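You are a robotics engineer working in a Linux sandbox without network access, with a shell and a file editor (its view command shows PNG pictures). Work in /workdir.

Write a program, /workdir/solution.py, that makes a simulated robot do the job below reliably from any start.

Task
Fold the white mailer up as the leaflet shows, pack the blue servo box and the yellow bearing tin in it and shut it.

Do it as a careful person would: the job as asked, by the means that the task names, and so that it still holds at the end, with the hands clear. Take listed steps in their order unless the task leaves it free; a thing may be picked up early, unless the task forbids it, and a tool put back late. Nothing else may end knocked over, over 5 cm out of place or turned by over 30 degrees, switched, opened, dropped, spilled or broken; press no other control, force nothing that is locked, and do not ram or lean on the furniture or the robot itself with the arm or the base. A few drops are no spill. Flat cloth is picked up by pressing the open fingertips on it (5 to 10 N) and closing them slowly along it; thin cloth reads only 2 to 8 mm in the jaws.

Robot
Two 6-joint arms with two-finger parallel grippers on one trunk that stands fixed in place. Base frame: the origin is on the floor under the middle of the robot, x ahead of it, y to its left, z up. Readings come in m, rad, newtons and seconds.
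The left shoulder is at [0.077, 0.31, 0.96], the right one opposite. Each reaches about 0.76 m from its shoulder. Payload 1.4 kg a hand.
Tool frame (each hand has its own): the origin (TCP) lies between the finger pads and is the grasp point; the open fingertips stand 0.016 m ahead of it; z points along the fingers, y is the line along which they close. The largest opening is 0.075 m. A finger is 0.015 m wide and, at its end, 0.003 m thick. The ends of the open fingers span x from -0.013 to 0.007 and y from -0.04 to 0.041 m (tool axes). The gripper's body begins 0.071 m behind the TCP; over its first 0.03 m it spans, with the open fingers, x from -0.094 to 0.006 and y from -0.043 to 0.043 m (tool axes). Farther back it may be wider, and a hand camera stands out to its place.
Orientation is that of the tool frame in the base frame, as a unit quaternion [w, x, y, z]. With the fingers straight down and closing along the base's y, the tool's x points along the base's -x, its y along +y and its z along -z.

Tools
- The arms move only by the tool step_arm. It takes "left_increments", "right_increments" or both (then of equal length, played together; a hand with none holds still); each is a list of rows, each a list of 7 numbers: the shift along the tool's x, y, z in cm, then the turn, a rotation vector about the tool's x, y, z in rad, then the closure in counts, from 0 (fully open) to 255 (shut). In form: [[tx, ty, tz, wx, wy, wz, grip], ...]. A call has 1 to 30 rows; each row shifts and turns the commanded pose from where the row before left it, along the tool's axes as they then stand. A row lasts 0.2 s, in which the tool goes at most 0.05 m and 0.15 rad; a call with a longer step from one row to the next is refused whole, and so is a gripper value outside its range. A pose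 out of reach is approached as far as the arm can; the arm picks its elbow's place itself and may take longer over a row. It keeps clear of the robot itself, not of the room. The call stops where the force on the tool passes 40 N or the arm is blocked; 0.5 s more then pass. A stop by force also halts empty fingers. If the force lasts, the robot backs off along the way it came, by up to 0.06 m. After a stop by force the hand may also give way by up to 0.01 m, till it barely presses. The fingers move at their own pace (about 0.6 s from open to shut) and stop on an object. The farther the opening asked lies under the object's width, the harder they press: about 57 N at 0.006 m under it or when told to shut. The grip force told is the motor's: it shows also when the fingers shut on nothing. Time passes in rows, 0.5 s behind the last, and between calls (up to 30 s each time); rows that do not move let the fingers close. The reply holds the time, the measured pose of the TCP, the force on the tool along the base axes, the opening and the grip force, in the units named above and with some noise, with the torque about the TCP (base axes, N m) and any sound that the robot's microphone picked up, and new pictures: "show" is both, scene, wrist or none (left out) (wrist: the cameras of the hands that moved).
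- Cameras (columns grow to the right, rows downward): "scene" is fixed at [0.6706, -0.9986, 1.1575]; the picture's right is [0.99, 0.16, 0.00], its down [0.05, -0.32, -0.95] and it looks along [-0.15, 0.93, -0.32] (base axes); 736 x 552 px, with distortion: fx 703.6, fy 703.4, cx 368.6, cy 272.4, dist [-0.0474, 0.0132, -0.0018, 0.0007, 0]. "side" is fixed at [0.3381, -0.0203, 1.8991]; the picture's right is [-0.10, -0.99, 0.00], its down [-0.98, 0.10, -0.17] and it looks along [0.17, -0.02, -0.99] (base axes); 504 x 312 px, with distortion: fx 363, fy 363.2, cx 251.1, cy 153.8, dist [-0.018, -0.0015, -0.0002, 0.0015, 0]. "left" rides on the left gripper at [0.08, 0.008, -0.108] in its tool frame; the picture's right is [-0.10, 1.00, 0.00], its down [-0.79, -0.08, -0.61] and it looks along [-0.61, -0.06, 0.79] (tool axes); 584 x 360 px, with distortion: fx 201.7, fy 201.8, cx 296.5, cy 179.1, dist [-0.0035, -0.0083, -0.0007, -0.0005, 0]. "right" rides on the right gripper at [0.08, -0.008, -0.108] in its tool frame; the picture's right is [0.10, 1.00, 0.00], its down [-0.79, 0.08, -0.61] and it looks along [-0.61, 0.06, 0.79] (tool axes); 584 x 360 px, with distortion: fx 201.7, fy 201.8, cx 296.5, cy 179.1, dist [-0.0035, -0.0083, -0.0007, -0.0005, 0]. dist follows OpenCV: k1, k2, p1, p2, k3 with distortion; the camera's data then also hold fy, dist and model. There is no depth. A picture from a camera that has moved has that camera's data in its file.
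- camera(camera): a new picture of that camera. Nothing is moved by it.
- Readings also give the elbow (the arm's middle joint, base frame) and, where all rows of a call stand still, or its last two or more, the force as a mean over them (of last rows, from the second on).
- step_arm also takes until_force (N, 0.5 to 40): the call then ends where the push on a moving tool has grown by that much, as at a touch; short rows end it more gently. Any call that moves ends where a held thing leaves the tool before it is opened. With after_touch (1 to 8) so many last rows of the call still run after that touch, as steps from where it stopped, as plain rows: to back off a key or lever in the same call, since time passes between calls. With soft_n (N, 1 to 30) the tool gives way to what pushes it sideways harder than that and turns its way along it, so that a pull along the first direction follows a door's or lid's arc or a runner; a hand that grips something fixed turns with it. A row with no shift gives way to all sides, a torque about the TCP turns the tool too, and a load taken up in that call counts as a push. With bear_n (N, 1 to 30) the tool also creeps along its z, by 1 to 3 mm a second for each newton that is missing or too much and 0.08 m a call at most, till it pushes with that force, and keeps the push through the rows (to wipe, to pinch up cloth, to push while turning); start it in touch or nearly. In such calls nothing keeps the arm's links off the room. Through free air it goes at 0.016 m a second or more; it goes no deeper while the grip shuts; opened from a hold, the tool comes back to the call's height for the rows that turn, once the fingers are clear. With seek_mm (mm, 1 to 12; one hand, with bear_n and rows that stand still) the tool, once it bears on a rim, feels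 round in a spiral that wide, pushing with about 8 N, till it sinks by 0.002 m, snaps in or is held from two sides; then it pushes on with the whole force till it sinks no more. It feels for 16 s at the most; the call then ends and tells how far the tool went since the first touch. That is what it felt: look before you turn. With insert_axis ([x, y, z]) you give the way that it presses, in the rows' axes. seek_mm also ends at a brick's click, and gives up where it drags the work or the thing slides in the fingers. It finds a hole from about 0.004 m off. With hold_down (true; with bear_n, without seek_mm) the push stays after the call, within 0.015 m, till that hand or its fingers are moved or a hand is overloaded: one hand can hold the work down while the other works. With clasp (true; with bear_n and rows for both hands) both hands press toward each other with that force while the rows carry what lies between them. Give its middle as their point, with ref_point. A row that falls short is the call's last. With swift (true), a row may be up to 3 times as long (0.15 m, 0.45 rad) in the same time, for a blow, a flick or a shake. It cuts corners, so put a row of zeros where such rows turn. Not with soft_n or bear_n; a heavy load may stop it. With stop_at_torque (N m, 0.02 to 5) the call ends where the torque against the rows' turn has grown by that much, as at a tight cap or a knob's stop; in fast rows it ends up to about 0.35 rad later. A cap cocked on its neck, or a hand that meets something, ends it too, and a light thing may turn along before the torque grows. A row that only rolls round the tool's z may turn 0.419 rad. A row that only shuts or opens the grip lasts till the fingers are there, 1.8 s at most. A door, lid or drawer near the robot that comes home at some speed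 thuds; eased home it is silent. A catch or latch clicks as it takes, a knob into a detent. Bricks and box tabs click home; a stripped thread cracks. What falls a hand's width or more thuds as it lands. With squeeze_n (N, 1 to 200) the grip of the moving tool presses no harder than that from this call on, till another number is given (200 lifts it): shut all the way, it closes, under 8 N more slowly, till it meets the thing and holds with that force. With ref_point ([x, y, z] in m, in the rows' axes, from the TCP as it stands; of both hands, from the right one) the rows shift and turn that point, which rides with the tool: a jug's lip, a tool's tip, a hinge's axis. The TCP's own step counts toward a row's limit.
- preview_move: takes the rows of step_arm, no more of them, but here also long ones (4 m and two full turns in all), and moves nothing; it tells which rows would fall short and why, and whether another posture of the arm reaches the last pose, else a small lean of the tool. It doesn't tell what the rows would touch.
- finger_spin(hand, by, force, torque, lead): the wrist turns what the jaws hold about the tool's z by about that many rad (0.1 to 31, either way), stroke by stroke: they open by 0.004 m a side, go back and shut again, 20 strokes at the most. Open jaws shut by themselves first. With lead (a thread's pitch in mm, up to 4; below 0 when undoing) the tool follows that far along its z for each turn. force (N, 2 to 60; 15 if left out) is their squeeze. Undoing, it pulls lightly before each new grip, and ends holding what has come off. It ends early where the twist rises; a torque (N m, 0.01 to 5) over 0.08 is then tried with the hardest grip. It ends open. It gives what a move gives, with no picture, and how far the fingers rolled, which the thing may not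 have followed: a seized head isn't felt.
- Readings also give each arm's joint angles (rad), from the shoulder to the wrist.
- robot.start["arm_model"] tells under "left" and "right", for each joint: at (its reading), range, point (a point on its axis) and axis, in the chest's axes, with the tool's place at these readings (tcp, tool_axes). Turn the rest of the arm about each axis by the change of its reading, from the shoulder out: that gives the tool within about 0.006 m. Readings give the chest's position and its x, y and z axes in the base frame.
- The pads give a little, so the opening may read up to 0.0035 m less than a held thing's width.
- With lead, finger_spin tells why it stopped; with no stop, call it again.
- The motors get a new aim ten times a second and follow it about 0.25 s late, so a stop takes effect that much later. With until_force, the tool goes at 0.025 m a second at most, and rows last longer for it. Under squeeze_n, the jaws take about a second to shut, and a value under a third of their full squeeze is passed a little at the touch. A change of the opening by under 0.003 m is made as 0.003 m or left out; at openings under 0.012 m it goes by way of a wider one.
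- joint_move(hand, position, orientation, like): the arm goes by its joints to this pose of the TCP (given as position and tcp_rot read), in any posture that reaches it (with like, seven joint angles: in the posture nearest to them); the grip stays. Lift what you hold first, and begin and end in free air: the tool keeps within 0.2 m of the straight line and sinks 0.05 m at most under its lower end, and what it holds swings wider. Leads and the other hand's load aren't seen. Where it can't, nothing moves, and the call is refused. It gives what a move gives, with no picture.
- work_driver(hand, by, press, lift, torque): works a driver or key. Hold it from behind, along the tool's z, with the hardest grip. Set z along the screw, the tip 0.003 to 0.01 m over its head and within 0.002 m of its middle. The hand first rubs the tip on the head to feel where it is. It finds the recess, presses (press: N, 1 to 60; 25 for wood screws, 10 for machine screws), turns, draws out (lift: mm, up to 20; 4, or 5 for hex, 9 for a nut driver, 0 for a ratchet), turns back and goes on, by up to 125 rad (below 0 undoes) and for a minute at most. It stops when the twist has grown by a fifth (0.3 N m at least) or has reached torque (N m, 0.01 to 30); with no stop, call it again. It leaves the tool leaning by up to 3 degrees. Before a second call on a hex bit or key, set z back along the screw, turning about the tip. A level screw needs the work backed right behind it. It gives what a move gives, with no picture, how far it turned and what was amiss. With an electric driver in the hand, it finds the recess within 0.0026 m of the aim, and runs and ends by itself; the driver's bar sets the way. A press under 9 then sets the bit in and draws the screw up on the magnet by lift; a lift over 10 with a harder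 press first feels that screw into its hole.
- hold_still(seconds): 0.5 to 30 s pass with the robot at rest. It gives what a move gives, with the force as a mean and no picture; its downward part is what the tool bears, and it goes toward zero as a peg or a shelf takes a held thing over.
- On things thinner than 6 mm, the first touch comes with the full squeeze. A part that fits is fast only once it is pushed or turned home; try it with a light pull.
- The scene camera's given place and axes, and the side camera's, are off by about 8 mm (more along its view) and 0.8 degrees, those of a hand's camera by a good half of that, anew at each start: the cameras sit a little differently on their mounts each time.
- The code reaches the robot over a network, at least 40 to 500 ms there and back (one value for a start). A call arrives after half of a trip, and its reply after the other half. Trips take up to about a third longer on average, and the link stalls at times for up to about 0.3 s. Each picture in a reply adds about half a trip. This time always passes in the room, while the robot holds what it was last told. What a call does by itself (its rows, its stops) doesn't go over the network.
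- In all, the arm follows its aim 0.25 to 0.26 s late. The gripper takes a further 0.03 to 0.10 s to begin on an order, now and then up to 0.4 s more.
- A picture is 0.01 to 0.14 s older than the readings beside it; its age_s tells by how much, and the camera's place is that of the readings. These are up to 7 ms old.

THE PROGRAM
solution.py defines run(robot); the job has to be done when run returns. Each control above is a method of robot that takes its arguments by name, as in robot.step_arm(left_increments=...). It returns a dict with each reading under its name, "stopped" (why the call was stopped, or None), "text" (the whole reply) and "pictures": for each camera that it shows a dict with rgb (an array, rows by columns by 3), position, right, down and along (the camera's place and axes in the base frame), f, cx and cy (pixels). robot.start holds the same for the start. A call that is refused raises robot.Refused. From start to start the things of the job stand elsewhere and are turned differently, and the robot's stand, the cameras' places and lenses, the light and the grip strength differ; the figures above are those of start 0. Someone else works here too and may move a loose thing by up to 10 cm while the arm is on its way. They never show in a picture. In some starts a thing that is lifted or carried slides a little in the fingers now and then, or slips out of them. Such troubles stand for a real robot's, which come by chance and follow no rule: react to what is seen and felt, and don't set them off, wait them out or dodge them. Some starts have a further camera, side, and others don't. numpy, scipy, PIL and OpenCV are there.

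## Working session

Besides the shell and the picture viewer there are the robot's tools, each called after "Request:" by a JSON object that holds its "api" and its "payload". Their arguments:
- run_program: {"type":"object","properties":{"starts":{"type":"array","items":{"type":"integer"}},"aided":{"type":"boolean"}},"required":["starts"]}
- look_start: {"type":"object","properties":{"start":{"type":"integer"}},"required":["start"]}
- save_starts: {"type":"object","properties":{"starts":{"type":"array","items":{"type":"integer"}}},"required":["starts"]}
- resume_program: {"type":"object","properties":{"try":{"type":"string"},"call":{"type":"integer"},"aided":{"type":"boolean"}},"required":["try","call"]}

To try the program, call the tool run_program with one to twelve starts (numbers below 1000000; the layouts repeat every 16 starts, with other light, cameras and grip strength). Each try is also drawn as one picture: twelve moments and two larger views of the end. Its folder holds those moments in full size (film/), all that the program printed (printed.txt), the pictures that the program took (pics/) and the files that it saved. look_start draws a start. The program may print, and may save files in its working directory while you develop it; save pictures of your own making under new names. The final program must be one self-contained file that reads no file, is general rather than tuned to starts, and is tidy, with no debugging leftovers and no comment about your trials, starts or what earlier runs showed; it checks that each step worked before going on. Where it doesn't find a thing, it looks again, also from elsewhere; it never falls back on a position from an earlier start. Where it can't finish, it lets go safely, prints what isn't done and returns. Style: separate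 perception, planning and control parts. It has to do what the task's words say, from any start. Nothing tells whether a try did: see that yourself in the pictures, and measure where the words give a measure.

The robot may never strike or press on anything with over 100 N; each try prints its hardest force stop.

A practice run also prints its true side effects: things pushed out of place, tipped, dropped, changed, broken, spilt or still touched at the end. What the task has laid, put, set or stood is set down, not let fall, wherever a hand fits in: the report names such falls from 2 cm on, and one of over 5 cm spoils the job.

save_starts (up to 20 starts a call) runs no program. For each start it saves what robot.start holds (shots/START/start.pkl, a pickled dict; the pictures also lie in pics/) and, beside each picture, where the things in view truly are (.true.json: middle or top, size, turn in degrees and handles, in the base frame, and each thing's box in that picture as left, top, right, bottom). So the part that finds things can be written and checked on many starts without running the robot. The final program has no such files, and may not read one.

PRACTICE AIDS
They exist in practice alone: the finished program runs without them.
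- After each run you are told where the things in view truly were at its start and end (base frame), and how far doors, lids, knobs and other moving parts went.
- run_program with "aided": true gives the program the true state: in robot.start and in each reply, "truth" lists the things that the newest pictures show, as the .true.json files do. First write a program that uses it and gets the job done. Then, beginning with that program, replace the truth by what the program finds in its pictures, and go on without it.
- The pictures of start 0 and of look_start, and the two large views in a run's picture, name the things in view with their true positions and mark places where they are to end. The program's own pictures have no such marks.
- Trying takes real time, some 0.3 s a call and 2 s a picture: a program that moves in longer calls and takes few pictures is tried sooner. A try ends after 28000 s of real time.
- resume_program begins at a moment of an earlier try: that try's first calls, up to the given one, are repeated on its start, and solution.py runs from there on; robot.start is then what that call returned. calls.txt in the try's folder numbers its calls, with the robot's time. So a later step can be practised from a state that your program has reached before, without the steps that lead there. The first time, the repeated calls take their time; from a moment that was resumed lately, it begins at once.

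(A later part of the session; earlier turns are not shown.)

Request:
{"api": "run_program", "payload": {"starts": [2,1], "aided": true}}

```text
start 2: the program ran to its end; ended at 380 s after 161 calls; force stops 0; side effects: none; picture: runs/078_start2/film.png
truly, at the start (base frame, m): white mailer middle [0.41, 0.05, 0.741], turned -77.0 degrees; blue servo box middle [0.467, 0.336, 0.75], turned -33.0 degrees; white mailer inside top [0.414, 0.051, 0.743], turned -77.0 degrees; yellow bearing tin middle [0.488, -0.346, 0.748], turned 44.0 degrees; white mailer right front ear middle [0.354, -0.086, 0.741], turned to -0.0 degrees (shut 90.0, open 0.0); white mailer right outer wall middle [0.438, -0.075, 0.741], turned to -0.0 degrees (shut 90.0, open 0.0); white mailer right wall top middle [0.445, -0.107, 0.741], turned to 0.0 degrees (shut 90.0, open 0.0); white mailer right inner wall middle [0.453, -0.138, 0.741], turned to 0.0 degrees (shut 90.0, open 0.0); white mailer front wall middle [0.326, 0.031, 0.741], turned to 0.0 degrees (shut 90.0, open 0.0); white mailer right back ear middle [0.519, -0.048, 0.741], turned to 0.0 degrees (shut 90.0, open 0.0); white mailer back wall middle [0.494, 0.069, 0.741], turned to -0.0 degrees (shut 90.0, open 0.0); white mailer left front ear middle [0.301, 0.148, 0.741], turned to -0.0 degrees (shut 90.0, open 0.0); white mailer left outer wall middle [0.381, 0.175, 0.741], turned to -0.0 degrees (shut 90.0, open 0.0); white mailer right lid wing middle [0.601, -0.018, 0.741], turned to 0.0 degrees (shut 90.0, open 0.0); white mailer left inner wall middle [0.367, 0.238, 0.741], turned to 0.0 degrees (shut 90.0, open 0.0); white mailer left wall top middle [0.374, 0.207, 0.741], turned to 0.0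 degrees (shut 90.0, open 0.0)
truly, at the end (base frame, m): white mailer middle [0.427, 0.0, 0.742], turned -87.0 degrees; blue servo box middle [0.46, 0.426, 0.75], turned 18.0 degrees; white mailer inside top [0.431, 0.0, 0.743], turned -87.0 degrees; yellow bearing tin middle [0.486, -0.408, 0.748], turned 105.0 degrees; white mailer right inner wall middle [0.438, -0.191, 0.753], turned to 23.3 degrees (shut 90.0, open 0.0); white mailer left inner wall middle [0.416, 0.19, 0.754], turned to 23.7 degrees (shut 90.0, open 0.0); white mailer right wall top middle [0.436, -0.161, 0.742], turned to 0.4 degrees (shut 90.0, open 0.0); white mailer left wall top middle [0.417, 0.16, 0.742], turned to 0.4 degrees (shut 90.0, open 0.0); white mailer right outer wall middle [0.434, -0.128, 0.742], turned to 0.1 degrees (shut 90.0, open 0.0); white mailer left outer wall middle [0.419, 0.128, 0.742], turned to 0.1 degrees (shut 90.0, open 0.0); white mailer right front ear middle [0.349, -0.125, 0.742], turned to 0.1 degrees (shut 90.0, open 0.0); white mailer left front ear middle [0.335, 0.114, 0.742], turned to 0.1 degrees (shut 90.0, open 0.0); white mailer right back ear middle [0.518, -0.115, 0.742], turned to 0.1 degrees (shut 90.0, open 0.0); white mailer left back ear middle [0.504, 0.124, 0.742], turned to 0.1 degrees (shut 90.0, open 0.0); white mailer front wall middle [0.341, -0.005, 0.742], turned to 0.1 degrees (shut 90.0, open 0.0); white mailer right lid wing middle [0.604, -0.099, 0.742], turned to 0.1 degrees (shut 90.0, open 0.0)
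truly, parts that move: white mailer right front ear turns from 90 (shut) to 0 (open) degrees: -0 at the start, -0 to 0.3 on the way, 0.1 at the end; white mailer right outer wall turns from 90 (shut) to 0 (open) degrees: -0 at the start, -0.2 to 0.1 on the way, 0.1 at the end; white mailer right wall top turns from 90 (shut) to 0 (open) degrees: 0 at the start, 0 to 4.7 on the way, 0.4 at the end; white mailer right inner wall turns from 90 (shut) to 0 (open) degrees: 0 at the start, -0.2 to 49.6 on the way, 23.3 at the end; white mailer front wall turns from 90 (shut) to 0 (open) degrees: 0 at the start, 0 to 0.2 on the way, 0.1 at the end; white mailer right back ear turns from 90 (shut) to 0 (open) degrees: 0 at the start, 0 to 0.2 on the way, 0.1 at the end; white mailer back wall turns from 90 (shut) to 0 (open) degrees: -0 at the start, -0.1 to 0.2 on the way, -0.1 at the end; white mailer left front ear turns from 90 (shut) to 0 (open) degrees: -0 at the start, -0 to 0.1 on the way, 0.1 at the end

start 1: the program ran to its end; ended at 675 s after 256 calls; force stops 1, the hardest at 40 N; side effects: none; picture: runs/078_start1/film.png
truly, at the start (base frame, m): white mailer middle [0.379, -0.068, 0.741], turned -93.0 degrees; blue servo box middle [0.455, 0.297, 0.75], turned -53.0 degrees; white mailer inside top [0.383, -0.068, 0.743], turned -93.0 degrees; yellow bearing tin middle [0.441, -0.378, 0.748], turned 55.0 degrees; white mailer left front ear middle [0.301, 0.056, 0.741], turned to -0.0 degrees (shut 90.0, open 0.0); white mailer left outer wall middle [0.386, 0.06, 0.741], turned to -0.0 degrees (shut 90.0, open 0.0); white mailer left wall top middle [0.387, 0.093, 0.741], turned to 0.0 degrees (shut 90.0, open 0.0);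 white mailer left inner wall middle [0.389, 0.125, 0.741], turned to 0.0 degrees (shut 90.0, open 0.0); white mailer front wall middle [0.293, -0.063, 0.741], turned to 0.0 degrees (shut 90.0, open 0.0); white mailer left back ear middle [0.47, 0.047, 0.741], turned to 0.0 degrees (shut 90.0, open 0.0); white mailer back wall middle [0.465, -0.073, 0.741], turned to -0.0 degrees (shut 90.0, open 0.0); white mailer right front ear middle [0.287, -0.183, 0.741], turned to -0.0 degrees (shut 90.0, open 0.0); white mailer right inner wall middle [0.368, -0.261, 0.741], turned to 0.0 degrees (shut 90.0, open 0.0); white mailer right outer wall middle [0.371, -0.196, 0.741], turned to -0.0 degrees (shut 90.0, open 0.0); white mailer left lid wing middle [0.556, 0.031, 0.741], turned to 0.0 degrees (shut 90.0, open 0.0); white mailer right wall top middle [0.37, -0.229, 0.741], turned to 0.0 degrees (shut 90.0, open 0.0)
truly, at the end (base frame, m): white mailer middle [0.371, -0.136, 0.741], turned -65.0 degrees; blue servo box middle [0.445, 0.424, 0.75], turned 19.0 degrees; white mailer inside top [0.375, -0.134, 0.743], turned -65.0 degrees; yellow bearing tin middle [0.44, -0.411, 0.748], turned 119.0 degrees; white mailer right inner wall middle [0.423, -0.247, 0.813], turned to 67.6 degrees (shut 90.0, open 0.0); white mailer right wall top middle [0.43, -0.263, 0.788], turned to 15.7 degrees (shut 90.0, open 0.0); white mailer right front ear middle [0.371, -0.242, 0.777], turned to 88.6 degrees (shut 90.0, open 0.0); white mailer right outer wall middle [0.421, -0.244, 0.763], turned to 47.2 degrees (shut 90.0, open 0.0); white mailer right lid wing middle [0.504, -0.194, 0.849], turned to -1.2 degrees (shut 90.0, open 0.0); white mailer right back ear middle [0.452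, -0.207, 0.776], turned to 81.9 degrees (shut 90.0, open 0.0); white mailer left inner wall middle [0.292, 0.033, 0.772], turned to 23.9 degrees (shut 90.0, open 0.0); white mailer front wall middle [0.31, -0.165, 0.768], turned to 67.0 degrees (shut 90.0, open 0.0); white mailer left lid wing middle [0.405, -0.003, 0.853], turned to 26.5 degrees (shut 90.0, open 0.0); white mailer lid middle [0.458, -0.096, 0.849], turned to 0.0 degrees (shut 90.0, open 0.0); white mailer left wall top middle [0.304, 0.008, 0.754], turned to 0.2 degrees (shut 90.0, open 0.0); white mailer back wall middle [0.431, -0.108, 0.769], turned to 70.0 degrees (shut 90.0, open 0.0)
truly, parts that move: white mailer left front ear turns from 90 (shut) to 0 (open) degrees: -0 at the start, -12.7 to 114.7 on the way, 75.6 at the end; white mailer left outer wall turns from 90 (shut) to 0 (open) degrees: -0 at the start, -0.1 to 30.7 on the way, 11.7 at the end; white mailer left wall top turns from 90 (shut) to 0 (open) degrees: 0 at the start, -0.2 to 4 on the way, 0.2 at the end; white mailer left inner wall turns from 90 (shut) to 0 (open) degrees: 0 at the start, -0.4 to 49.6 on the way, 23.9 at the end; white mailer front wall turns from 90 (shut) to 0 (open) degrees: 0 at the start, 0 to 89.8 on the way, 67 at the end; white mailer left back ear turns from 90 (shut) to 0 (open) degrees: 0 at the start, -25 to 143.2 on the way, 63.1 at the end; white mailer back wall turns from 90 (shut) to 0 (open) degrees: -0 at the start, -0.1 to 147.4 on the way, 70 at the end; white mailer right front ear turns from 90 (shut) to 0 (open) degrees: -0 at the start, -12.7 to 106.5 on the way, 88.6 at the end
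While bending up the front wall: stopped in row 21 (left hand): the force on the tool passed its limit at 40 N (the readings are from after the stop); the commanded pose is now the measured one.
While locking the right side wall: the left hand cannot reach its way.
While locking the right side wall: the left hand cannot reach its way.
```

```bash
cd /workdir; dev/lg 2 150
```

```text
#### 078_start1
misfits [1.8 3.5 1.7 2.1 1.3 3.4 2.8 1.1 1.8 1.7 2.1 1.7 1.2 1.3 1.8 0.9] 1 ['left', 'right'] {'scene': np.int64(317), 'side': np.int64(328)}
world shift [-3.5 -5.3] -1.8
== survey call 46 t=96
find blue servo box [0.455, 0.297, 0.75] -53.0
 51 pick l[-370 56 45] w75/0 @379,-68,-93
find blue servo box [0.455, 0.297, 0.75] -53.0
 53 pick l[-371 54 5] w46/17 @379,-68,-93
 54 shift l[-498 36 6] w46/17 @379,-68,-93
 55 shift l[-460 -164 204] w75/0 @379,-68,-93
find yellow bearing tin [0.441, -0.378, 0.748] 55.0
 60 pick r[313 78 43] w75/0 @379,-68,-93
find yellow bearing tin [0.441, -0.378, 0.748] 55.0
 62 pick r[313 77 5] w48/17 @379,-68,-93
 63 shift r[342 83 5] w48/17 @379,-68,-93
 64 shift r[335 -99 204] w75/0 @379,-68,-93
LOOK 69 shift: @379,-68,-93
 71 slide l[-174 64 59] w0/0 r[159 -76 59] w0/0 @398,-3,-89
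LOOK 76 slide: @398,-3,-89
== prepare call 77 t=154
 80 act r[183 1 89] w75/0 RIW=24 @397,4,-89
LOOK 85 score: RIW=24 @397,4,-89
 88 act l[-185 0 90] w75/0 LIW=25 @398,-7,-89
LOOK 93 score: LIW=25 @398,-7,-89
 96 act l[-55 -82 92] w75/0 @412,-12,-89
LOOK 101 score: @412,-12,-89
 103 slide l[-171 65 61] w0/0 r[158 -88 60] w0/44 @403,0,-87
LOOK 108 slide: @403,0,-87
 #109 stopped in row 21 (left hand): the force on the tool passed its limit at 40 N 
 109 act l[-57 -97 11] w69/0 @403,0,-87
 110 back_off l[-100 -104 95] w75/0 @403,0,-87
 111 back_off r[233 -43 222] w20/0 @403,0,-87
LOOK 116 back_off: @403,0,-87
 119 act l[-55 -82 92] w75/0 FW=23 @415,-5,-87
LOOK 124 score: FW=23 @415,-5,-87
 126 slide l[-166 67 59] w0/20 r[160 -90 62] w0/33 @402,5,-86
LOOK 131 slide: @402,5,-86
 134 act l[-91 188 88] w75/0 @390,13,-87
LOOK 139 score: @390,13,-87
 142 act l[-109 175 88] w75/0 LLW=24 @388,7,-89
LOOK 147 score: LLW=24 @388,7,-89
== score call 148 t=362
 150 hold r[68 -8 9] w0/33 @389,8,-89
 154 lift_lid l[-174 134 85] w0/0 BW=54 L=6 @394,8,-91
LOOK 158 lift_lid: BW=54 L=6 @394,8,-91
 160 hold r[146 -24 7] w0/33 @395,9,-91
 165 back_wall l[-164 115 115] w0/0 BW=125 L=1 LBE=-9 RBE=-10 @391,10,-89
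 166 release r[193 -27 139] w0/33 @391,11,-90
LOOK 171 back_wall: BW=125 L=1 LBE=-9 RBE=-9 @391,11,-90
 172 hold r[37 14 10] w0/33 BW=84 @391,11,-90
 175 front_wall l[-40 -85 109] w0/0 FW=82 LFE=-13 RFE=-13 @391,11,-90
LOOK 179 front_wall: FW=82 BW=84 LFE=-13 RFE=-13 @391,11,-90
== walls call 180 t=469
 184 act l[-170 -7 93] w0/0 FW=69 BW=67 LFE=87 LBE=80 @391,11,-90
LOOK 188 fold_ears: FW=69 BW=67 LFE=87 LBE=80 @391,11,-90
 189 release r[190 -27 139] w0/33 @392,11,-90
 190 hold l[-36 6 11] w0/0 @392,11,-90
 194 act r[170 -4 99] w0/33 FW=66 BW=63 RFE=89 RBE=82 @392,11,-90
LOOK 198 fold_ears: FW=66 BW=63 RFE=89 RBE=82 @392,11,-90
== ears call 199 t=536
 201 lift r[225 -20 86] w11/0 ROW=32 @392,11,-90
LOOK 205 lift: ROW=32 @392,11,-90
 207 crease r[159 -36 7] w4/30 ROW=-0 RWT=54 @392,11,-90
 209 crease r[166 -47 101] w36/0 ROW=11 RWT=49 @392,11,-90
LOOK 213 crease: ROW=11 RWT=49 @392,11,-90
 214 roll r[81 -17 92] w65/6 RFE=103 RBE=102 ROW=95 RWT=4 RIW=16 @392,11,-90
 216 hold l[-94 -3 65] w71/0 @393,11,-90
 217 roll l[-93 -9 48] w25/0 LFE=100 RFE=91 RBE=99 RLW=-8 ROW=91 RIW=19 @397,14,-92
 219 roll r[72 -15 59] w64/8 FW=70 RBE=90 RLW=-4 RWT=38 RIW=45 @398,15,-91
 220 roll r[71 -16 63] w61/57 RWT=-5 RIW=88 @398,15,-91
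 221 roll r[71 -15 61] w60/54 RWT=-11 RIW=98 @401,14,-90
 222 roll r[73 -14 61] w61/10 RWT=-7 RIW=94 @401,14,-90
 223 roll r[75 -22 17] w58/8 ROW=84 RWT=12 RIW=101 @402,13,-90
 224 roll r[75 -23 16] w54/57 LFE=94 LBE=75 RWT=-3 RIW=116 @402,8,-90
 225 roll r[74 -22 23] w54/57 LFE=88 LBE=69 @399,-1,-90 tilt 2
 226 roll r[75 -21 29] w57/7 RWT=11 RIW=102 @399,-1,-90 tilt 4
 227 roll r[76 -25 7] w56/4 LOW=1 @398,-1,-90
 228 roll r[75 -26 9] w54/58 RWT=-5 RIW=117 @398,-1,-90 tilt 1
 229 roll r[75 -25 21] w54/58 LOW=4 @398,-5,-90 tilt 4
 230 roll r[75 -24 26] w56/10 ROW=81 RWT=9 RIW=103 @398,-5,-90 tilt 6
 231 roll r[75 -26 7] w55/7 LOW=1 RFE=93 ROW=84 RWT=5 RIW=106 @397,-5,-90
 232 roll r[67 -22 96] w55/9 LBE=68 LOW=27 RFE=76 RBE=82 ROW=56 @396,-3,-90 tilt 27
 233 release l[-210 -16 138] w0/0 FW=68 BW=70 LFE=78 RFE=90 ROW=62 @390,-10,-88 tilt 24
LOOK 238 roll: BW=70 LFE=78 LBE=68 LOW=27 RFE=75 ROW=18 RWT=6 RIW=105 @349,-110,-65 tilt 30
 239 hold l[-38 0 33] w0/0 LBE=63 LOW=31 RFE=71 ROW=20 RWT=2 RIW=112 @372,-127,-64 tilt 31
 240 roll r[75 -26 66] w65/2 LOW=12 RFE=106 RBE=111 ROW=97 RWT=16 RIW=69 @373,-135,-65
 240 hold l[-46 -1 13] w0/0 @373,-135,-65
 241 back_off r[125 -58 138] w75/0 RFE=89 ROW=48 @373,-135,-65
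 241 back_off l[-46 -1 13] w0/0 @373,-135,-65
 242 back_off l[-85 -9 97] w20/0 @372,-135,-65
LOOK 247 back_off: LBE=63 LOW=12 RFE=89 ROW=47 RWT=16 RIW=68 @372,-135,-65
 248 hold l[-38 9 12] w0/11 RBE=82 @372,-135,-65
 249 roll r[91 -20 71] w64/1 RBE=86 ROW=81 @372,-135,-65
 249 hold l[-38 9 12] w0/11 @372,-135,-65
 250 back_off r[144 -50 139] w75/0 ROW=48 @372,-135,-65
 250 back_off l[-37 9 12] w0/11 @372,-135,-65
 251 back_off l[-73 1 100] w20/0 @371,-136,-65
LOOK 256 back_off: @371,-136,-65
lambda>
 ("right", lambda: self.fold_side("right")), ("left", second_side), ("pack", pack), ("shut", self.shut)]
 ~~~~~~~~~~~~~~^^^^^^^^^
 File "solution.py", line 1570, in fold_side
 self.achieve(f"locking the {hand} side wall", lambda: hand in self.locked, roll)
 ~~~~~~~~~~~~^^^^^^^^^^^^^^^^^^^^^^^^^^^^^^^^^^^^^^^^^^^^^^^^^^^^^^^^^^^^^^^^^^^^
 File "solution.py", line 1434, in achieve
 raise Unfinished(goal)
<run_path>.Unfinished: locking the right side wall

END FW=67 BW=70 LFE=76 LBE=63 LLW=26 LOW=12 LIW=24 RFE=89 RBE=82 ROW=47 RWT=16 RIW=68 @371,-136,-65 calls 256 real 683 from 16:57:01
#### 078_start2
misfits [2.8 1.8 1.4 3. 3.6 2.1 2.8 1.9 3.3 2.7 2.9 2.5 2.5 2. 1.8 2. ] 1 ['left', 'right'] {'scene': np.int64(331), 'side': np.int64(355)}
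world shift [-11.7 -5.4] -1.3
== survey call 46 t=91
find blue servo box [0.467, 0.336, 0.75] -33.0
 51 pick l[-268 118 45] w75/0 @410,50,-77
find blue servo box [0.467, 0.336, 0.75] -33.0
 53 pick l[-269 117 6] w46/16 @410,50,-77
 54 shift l[-355 130 7] w46/16 @410,50,-77
 55 shift l[-378 -74 206] w74/0 @410,50,-77
find yellow bearing tin [0.488, -0.346, 0.748] 44.0
 60 pick r[408 -12 47] w75/0 @410,50,-77
find yellow bearing tin [0.488, -0.346, 0.748] 44.0
 62 pick r[408 -14 6] w48/16 @410,50,-77
 63 shift r[468 -27 6] w48/16 @410,50,-77
 64 shift r[405 -236 206] w75/0 @410,50,-77
LOOK 69 shift: @410,50,-77
 71 slide l[-153 75 59] w0/0 r[168 -87 60] w0/0 @408,13,-86
LOOK 76 slide: @408,13,-86
== prepare call 77 t=142
 80 act r[188 2 89] w75/0 RIW=24 @406,23,-86
LOOK 85 score: RIW=24 @406,23,-86
 88 act l[-184 -5 90] w75/0 LIW=24 @409,13,-87
LOOK 93 score: LIW=24 @409,13,-87
 96 act l[-54 -82 95] w75/0 @422,9,-87
LOOK 101 score: @422,9,-87
 103 slide l[-163 73 59] w0/0 r[164 -90 59] w0/11 @412,5,-86
LOOK 108 slide: @412,5,-86
 111 act l[-51 -82 92] w75/0 @423,2,-87
LOOK 116 score: @423,2,-87
 118 slide l[-166 69 57] w0/17 r[161 -91 60] w0/11 @415,3,-86
LOOK 123 slide: @415,3,-86
 126 act l[-53 -81 92] w75/0 @426,-1,-86
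LOOK 131 score: @426,-1,-86
 133 slide l[-164 68 57] w0/19 r[164 -93 61] w0/12 @414,5,-86
LOOK 138 slide: @414,5,-86
 141 act l[-54 -80 92] w75/0 @425,0,-87
LOOK 146 score: @425,0,-87
 148 slide l[-164 70 58] w0/33 r[160 -92 61] w0/12 @414,3,-86
LOOK 153 slide: @414,3,-86
 156 act l[-51 -84 91] w75/0 @427,0,-87
LOOK 161 score: @427,0,-87
in main
 f();checkpoint(job,n)
 ~^^
 File "solution.py", line 1615, in score
 self.score("left", flap)
 ~~~~~~~~~~^^^^^^^^^^^^^^
 File "solution.py", line 1497, in score
 self.achieve(f"bending up the {flap}", lambda: self.at(hand).angle(flap) >= 12, act, tries=5)
 ~~~~~~~~~~~~^^^^^^^^^^^^^^^^^^^^^^^^^^^^^^^^^^^^^^^^^^^^^^^^^^^^^^^^^^^^^^^^^^^^^^^^^^^^^^^^^
 File "solution.py", line 1434, in achieve
 raise Unfinished(goal)
<run_path>.Unfinished: bending up the front wall

END LIW=24 RIW=23 @427,0,-87 calls 161 real 355 from 16:57:01
```

```bash
cd /workdir; wc -l src/*.py dev/*.py; cat src/10_geometry.py src/20_arm.py src/30_mailer.py
```

```text
   110 src/10_geometry.py
   135 src/20_arm.py
   121 src/30_mailer.py
   198 src/40_perception.py
   134 src/50_planning.py
   432 src/55_folds.py
   142 src/60_control.py
    95 src/70_survey.py
   263 src/80_job.py
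     3 dev/core.py
    72 dev/design.py
    75 dev/dry.py
   114 dev/harness.py
    14 dev/mont.py
     1 dev/x.py
   364 dev/xlib.py
  2273 total
import re

import cv2
import numpy as np
from scipy.ndimage import gaussian_filter, map_coordinates
from scipy.optimize import least_squares
from scipy.spatial.transform import Rotation

# ======================================================================================
# Geometry
# ======================================================================================

rad, deg = np.radians, np.degrees
HANDS = ("left", "right")
SIDE = {"left": -1, "right": 1}
OTHER = {"left": "right", "right": "left"}
TABLE_Z = 0.74


class Unfinished(Exception):
    """The job cannot go on; the message says what is not done."""


class Hindered(Exception):
    """A move was stopped or cannot be made; the step may be tried anew."""


def mm(*values):
    return np.array(values, float) / 1000


def unit(v):
    v = np.asarray(v, float)
    return v / np.linalg.norm(v)


def wrap(angle):
    return (angle + np.pi) % (2 * np.pi) - np.pi


def rot_x(a):
    c, s = np.cos(a), np.sin(a)
    return np.array([[1, 0, 0], [0, c, -s], [0, s, c]])


def rot_y(a):
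    c, s = np.cos(a), np.sin(a)
    return np.array([[c, 0, s], [0, 1, 0], [-s, 0, c]])


def rot_z(a):
    c, s = np.cos(a), np.sin(a)
    return np.array([[c, -s, 0], [s, c, 0], [0, 0, 1]])


def rot_exp(w):
    return cv2.Rodrigues(np.array(w, float))[0]


def rot_log(R):
    return Rotation.from_matrix(R).as_rotvec()


def pose(p=(0, 0, 0), R=None):
    """A 4 x 4 rigid transform."""
    T = np.eye(4)
    T[:3, 3] = p
    if R is not None:
        T[:3, :3] = R
    return T


def nudge(v):
    """The small transform given by a shift and a rotation vector."""
    return pose(v[:3], rot_exp(v[3:]))


def inverse(T):
    return pose(-T[:3, :3].T @ T[:3, 3], T[:3, :3].T)


def apply(T, points):
    return np.asarray(points) @ T[:3, :3].T + T[:3, 3]


def on_table(x, y, yaw):
    return pose((x, y, TABLE_Z), rot_z(yaw))


def yaw_of(T):
    return np.arctan2(T[1, 0], T[0, 0])


def gap(A, B):
    """Distance and angle between two poses."""
    return np.linalg.norm(A[:3, 3] - B[:3, 3]), np.linalg.norm(rot_log(A[:3, :3].T @ B[:3, :3]))


def blend(A, B, t):
    turn = rot_exp(t * rot_log(A[:3, :3].T @ B[:3, :3]))
    return pose(A[:3, 3] + t * (B[:3, 3] - A[:3, 3]), A[:3, :3] @ turn)


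def attitude(fingers, camera_side):
    """Tool axes from the way the fingers point and the side that the camera is on."""
    z = unit(fingers)
    x = unit(np.asarray(camera_side, float) - z * (z @ camera_side))
    return np.column_stack([x, np.cross(z, x), z])


# ======================================================================================
# Arm model
# ======================================================================================

DOWN = np.diag([-1.0, 1.0, -1.0])
JOINT_LOW = np.array([-2.583, -1.536, 0.39, -1.536, 0.035, -2.059])
JOINT_HIGH = np.array([3.019, 2.059, 3.054, 1.536, 3.107, 2.059])
JOINT_STIFFNESS = np.array([80.0, 80.0, 80.0, 10.0, 10.0, 10.0])
JOINT_FLEX = np.array([0.002, 0.002, 0.001, 0.008, 0.01, 0.008])
JOINT_FRICTION = rad(np.array([0.25, 0.65, 0.45, 0.4, 0.35, 0.35]))
UPPER_ARM, FOREARM, FOREARM_BEND = 0.264, np.hypot(0.245, 0.06), np.arctan2(0.06, 0.245)
WRIST_LINK = 0.074
WRIST_TO_TCP = mm(44, 0, 166.3)
TIP = mm(0, 0, 16)
OPENING = 0.075


def arm_root(hand):
    return np.array([0.06, -0.3 * SIDE[hand], 0.96])


def arm_chain(hand, q):
    """The TCP's pose, and a point on and the direction of each joint's axis."""
    s, root = SIDE[hand], arm_root(hand)
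    R1 = rot_z(s * q[0])
    shoulder = root + 0.02 * R1[:, 0]
    elbow = shoulder + UPPER_ARM * (R1 @ rot_y(q[1]))[:, 2]
    wrist = elbow + FOREARM * (R1 @ rot_y(q[1] + q[2] - FOREARM_BEND))[:, 2]
    R4 = R1 @ rot_y(q[1] + q[2] + q[3] - np.pi)
    centre = wrist - WRIST_LINK * R4[:, 2]
    R5 = R4 @ rot_x(-s * (q[4] - np.pi / 2))
    R = R5 @ rot_z(-s * q[5]) @ DOWN
    points = np.array([root, shoulder, elbow, wrist, centre, centre])
    axes = np.array([[0, 0, s], R1[:, 1], R1[:, 1], R1[:, 1], -s * R4[:, 0], -s * R5[:, 2]])
    return pose(centre + R @ WRIST_TO_TCP, R), points, axes


def forward(hand, q):
    return arm_chain(hand, q)[0]


def backward(hand, T):
    """Joint angles for a pose of the TCP; beyond reach the arm is stretched toward it."""
    s = SIDE[hand]
    centre = T[:3, 3] - T[:3, :3] @ WRIST_TO_TCP - arm_root(hand)
    swing = np.arctan2(centre[1], centre[0])
    M = rot_z(-swing) @ T[:3, :3] @ DOWN
    pitch, roll = np.arctan2(M[0, 2], M[2, 2]), np.arctan2(M[1, 0], M[1, 1])
    lean = -np.arcsin(np.clip(M[1, 2], -1, 1))
    r = np.hypot(centre[0], centre[1]) - 0.02 + WRIST_LINK * np.sin(pitch)
    z = centre[2] + WRIST_LINK * np.cos(pitch)
    cosine = (r * r + z * z - UPPER_ARM**2 - FOREARM**2) / (2 * UPPER_ARM * FOREARM)
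    bend = np.arccos(np.clip(cosine, -1, 1))
    q2 = np.arctan2(r, z) - np.arctan2(FOREARM * np.sin(bend), UPPER_ARM + FOREARM * np.cos(bend))
    q3 = bend + FOREARM_BEND
    return np.array([s * swing, q2, q3, pitch + np.pi - q2 - q3, np.pi / 2 - s * lean, -s * roll])


def joint_room(q):
    """The least distance of any joint from its end."""
    return min((q - JOINT_LOW).min(), (JOINT_HIGH - q).min())


def joint_load(hand, q, force):
    """The joint torques that exert a force with the fingertips."""
    tool, points, axes = arm_chain(hand, q)
    return np.cross(axes, apply(tool, TIP) - points) @ force


def weight_load(hand, q):
    """The joint torques from the arm's own weight."""
    T, points, axes = arm_chain(hand, q)
    masses = np.array([1.47, 0.98, 0.47, 0.4, 0.6])
    centres = np.array([(points[1] + points[2]) / 2, (points[2] + points[3]) / 2,
                        0.3 * points[3] + 0.7 * points[4],
                        points[4] + 0.03 * T[:3, 2], points[4] + 0.09 * T[:3, 2]])
    borne = np.arange(1, 6)[None, :] >= np.arange(6)[:, None]
    moment = ((centres[None] - points[:, None]) * (borne * masses)[..., None]).sum(1)
    return 9.81 * (axes[:, 1] * moment[:, 0] - axes[:, 0] * moment[:, 1])


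class ArmModel:
    """Where a hand and its camera truly are for given motor readings.

    The errors are rows of six: joint offsets, sag per newton metre, gain, the play in
    the gears, the place of the arm's root, and the camera's seat on the hand.
    """

    SPREAD = np.array([[0.03] * 6,
                       [0.001, 0.002, 0.002, 0.015, 0.015, 0.001],
                       [0.006] * 6,
                       [0.002, 0.001, 0.001, 0.001, 0.001, 0.001],
                       [0.004] * 3 + [0.004] * 3,
                       [0.007] * 3 + [0.008] * 3])
    MIDDLE = np.array([0.6, 1.0, 1.3, 0.9, np.pi / 2, 0.0])

    def __init__(self, hand, seat):
        self.hand, self.seat = hand, seat
        self.errors = np.zeros((6, 6))

    def _joint_error(self, q, heading, load=None):
        offset, sag, gain, play = self.errors[:4]
        load = weight_load(self.hand, q) if load is None else load
        return offset + sag * load + gain * (q - self.MIDDLE) + play * heading

    def _root(self):
        root = pose(arm_root(self.hand))
        return root @ nudge(self.errors[4]) @ inverse(root)

    def tool(self, q, heading=0.0, load=None):
        return self._root() @ forward(self.hand, q + self._joint_error(q, heading, load))

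    def camera_in_tool(self):
        return pose(self.errors[5, :3]) @ self.seat @ pose(R=rot_exp(self.errors[5, 3:]))

    def joints(self, T, heading=0.0):
        """The motor readings at which the TCP truly has this pose."""
        wanted = backward(self.hand, inverse(self._root()) @ T)
        q = wanted - self.errors[0]
        return wanted - self._joint_error(q, heading)

    def within_reach(self, T):
        """The pose itself or, past a joint's end, the nearest one with the fingertips in place."""
        q, low, high = self.joints(T), JOINT_LOW + 0.02, JOINT_HIGH - 0.02
        if joint_room(q) > 0.02:
            return T

        def misfit(q):
            near = self.tool(q)
            return np.concatenate([30 * (apply(near, TIP) - apply(T, TIP)), rot_log(near[:3, :3].T @ T[:3, :3])])

        start = np.clip(q, low + 0.001, high - 0.001)
        return self.tool(least_squares(misfit, start, bounds=(low, high), max_nfev=15).x)


# ======================================================================================
# The mailer: its die line in mm, from the middle of the floor, x right, y toward the lid
# ======================================================================================

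BOARD = 0.003


def mirrored(outline):
    return [(-x, y) for x, y in outline[::-1]]


def both_halves(half):
    return list(half) + mirrored(half)


def flipped(outline):
    return [(x, -y) for x, y in outline[::-1]]


EAR = [(95, 60.3), (144.7, 60.3), (147.9, 63.5), (147.9, 98.7), (124, 112.3), (95, 114.6)]
WING = [(87.3, 118.7), (101, 122), (112.2, 130.3), (124.7, 143.9), (137.8, 165.2),
        (137.8, 202.2), (87.3, 219.6)]
TUCK = [(83.4, 225.3), (83.4, 258.5), (80.8, 267.5), (73.3, 275.2), (63.5, 277.8)]
NOTCH = [(0, -106), (7.5, -108.5), (11.5, -116.8)]

# name: (parent, a point on the crease, the crease's direction, outline anticlockwise)
PANELS = {
    "floor": (None, None, None, both_halves([(98.3, -56.5), (98.3, 56.5)])),
    "front wall": ("floor", (0, -56.5), (-1, 0),
                   mirrored(NOTCH[1:]) + NOTCH + [(95, -116.8), (95, -56.5), (-95, -56.5),
                                                  (-95, -116.8)]),
    "back wall": ("floor", (0, 56.5), (1, 0), both_halves([(95, 56.5), (95, 115.5)])),
    "lid": ("back wall", (0, 115.5), (1, 0), both_halves([(87.3, 115.5), (87.3, 225.3)])),
    "tuck flap": ("lid", (0, 225.3), (1, 0), both_halves(TUCK)),
}
for _hand, _s in SIDE.items():
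    for _name, _parent, _crease, _outline in (
        ("front ear", "front wall", 95, flipped(EAR)),
        ("back ear", "back wall", 95, EAR),
        ("lid wing", "lid", 87.3, WING),
        ("outer wall", "floor", 98.3, [(98.3, -58.3), (157.3, -58.3), (157.3, 58.3), (98.3, 58.3)]),
        ("wall top", f"{_hand} outer wall", 157.3,
         [(157.3, -54.4), (164.2, -54.4), (164.2, 54.4), (157.3, 54.4)]),
        ("inner wall", f"{_hand} wall top", 164.2,
         [(164.2, -54.4), (222.8, -51.6), (222.8, 51.6), (164.2, 54.4)]),
    ):
        PANELS[f"{_hand} {_name}"] = (_parent, (_s * _crease, 0), (0, -_s),
                                      _outline if _s > 0 else mirrored(_outline))
CREASES = [name for name in PANELS if name != "floor"]


def panel_poses(angles):
    """For each panel the transform from the flat blank to its place at these angles (degrees)."""
    poses = {"floor": np.eye(4)}
    for name in CREASES:
        parent, point, direction, _ = PANELS[name]
        hinge = np.append(mm(*point), BOARD / 2)
        R = rot_exp(np.append(direction, 0) * rad(angles.get(name, 0.0)))
        poses[name] = poses[parent] @ pose(hinge - R @ hinge, R)
    return poses


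def blank_mask(x, y):
    """Which of these places (m) the flat blank covers."""
    image = np.zeros((1200, 1200), np.uint8)
    for *_, outline in PANELS.values():
        cv2.fillPoly(image, [np.round(np.array(outline) * 2 + 600).astype(np.int32)], 1)
    return map_coordinates(image, [y * 2000 + 600, x * 2000 + 600], order=0) > 0


def blank_rim(step=4.0):
    """Points on the outer rim of the flat blank's upper face, and their outward normals."""
    points, normals = [], []
    for *_, outline in PANELS.values():
        for a, b in zip(np.array(outline), np.roll(outline, -1, 0)):
            length = np.linalg.norm(b - a)
            count = int(length / step) if length > 9 else 0
            for t in (np.arange(count) + 0.5) / max(count, 1):
                points.append((a + t * (b - a)) / 1000)
                normals.append([(b[1] - a[1]) / length, (a[0] - b[0]) / length])
    points, normals = np.array(points), np.array(normals)
    outside = ~blank_mask(*(points + 0.005 * normals).T)
    at_tab = (abs(points[:, 0]) > 0.22) & (abs(abs(points[:, 1]) - 0.03) < 0.014)
    keep = outside & ~at_tab
    return (np.column_stack([points[keep], np.full(keep.sum(), BOARD)]),
            np.column_stack([normals[keep], np.zeros(keep.sum())]))


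def crease_frame(name, angles):
    """A frame on a crease, in its parent's under side: x along it, y out over the unfolded flap."""
    parent, point, direction, _ = PANELS[name]
    frame = pose(mm(*point, 0), rot_z(np.arctan2(direction[1], direction[0])))
    return panel_poses(angles)[parent] @ frame


class Mailer:
    """The mailer's place on the table, and each crease's angle in degrees."""

    def __init__(self, place, angles=None):
        self.place = place
        self.angles = {**dict.fromkeys(CREASES, 0.0), **(angles or {})}

    def folded(self, angles):
        return Mailer(self.place, {**self.angles, **angles})


class Thing:
    """A thing to pack.

    turns (degrees) leave it alike, grip (mm) is where along it the jaws take it, and slot (mm)
    is its place in the mailer.
    """

    def __init__(self, name, size, turns, grip, slot):
        self.name, self.size, self.turns, self.grip, self.slot = name, size, turns, grip, slot


THINGS = (Thing("blue servo box", mm(75, 46, 20), (0, 180), -9, (-33, 3)),
          Thing("yellow bearing tin", mm(49, 49, 16), range(0, 360, 15), 0, (32, -6)))
```

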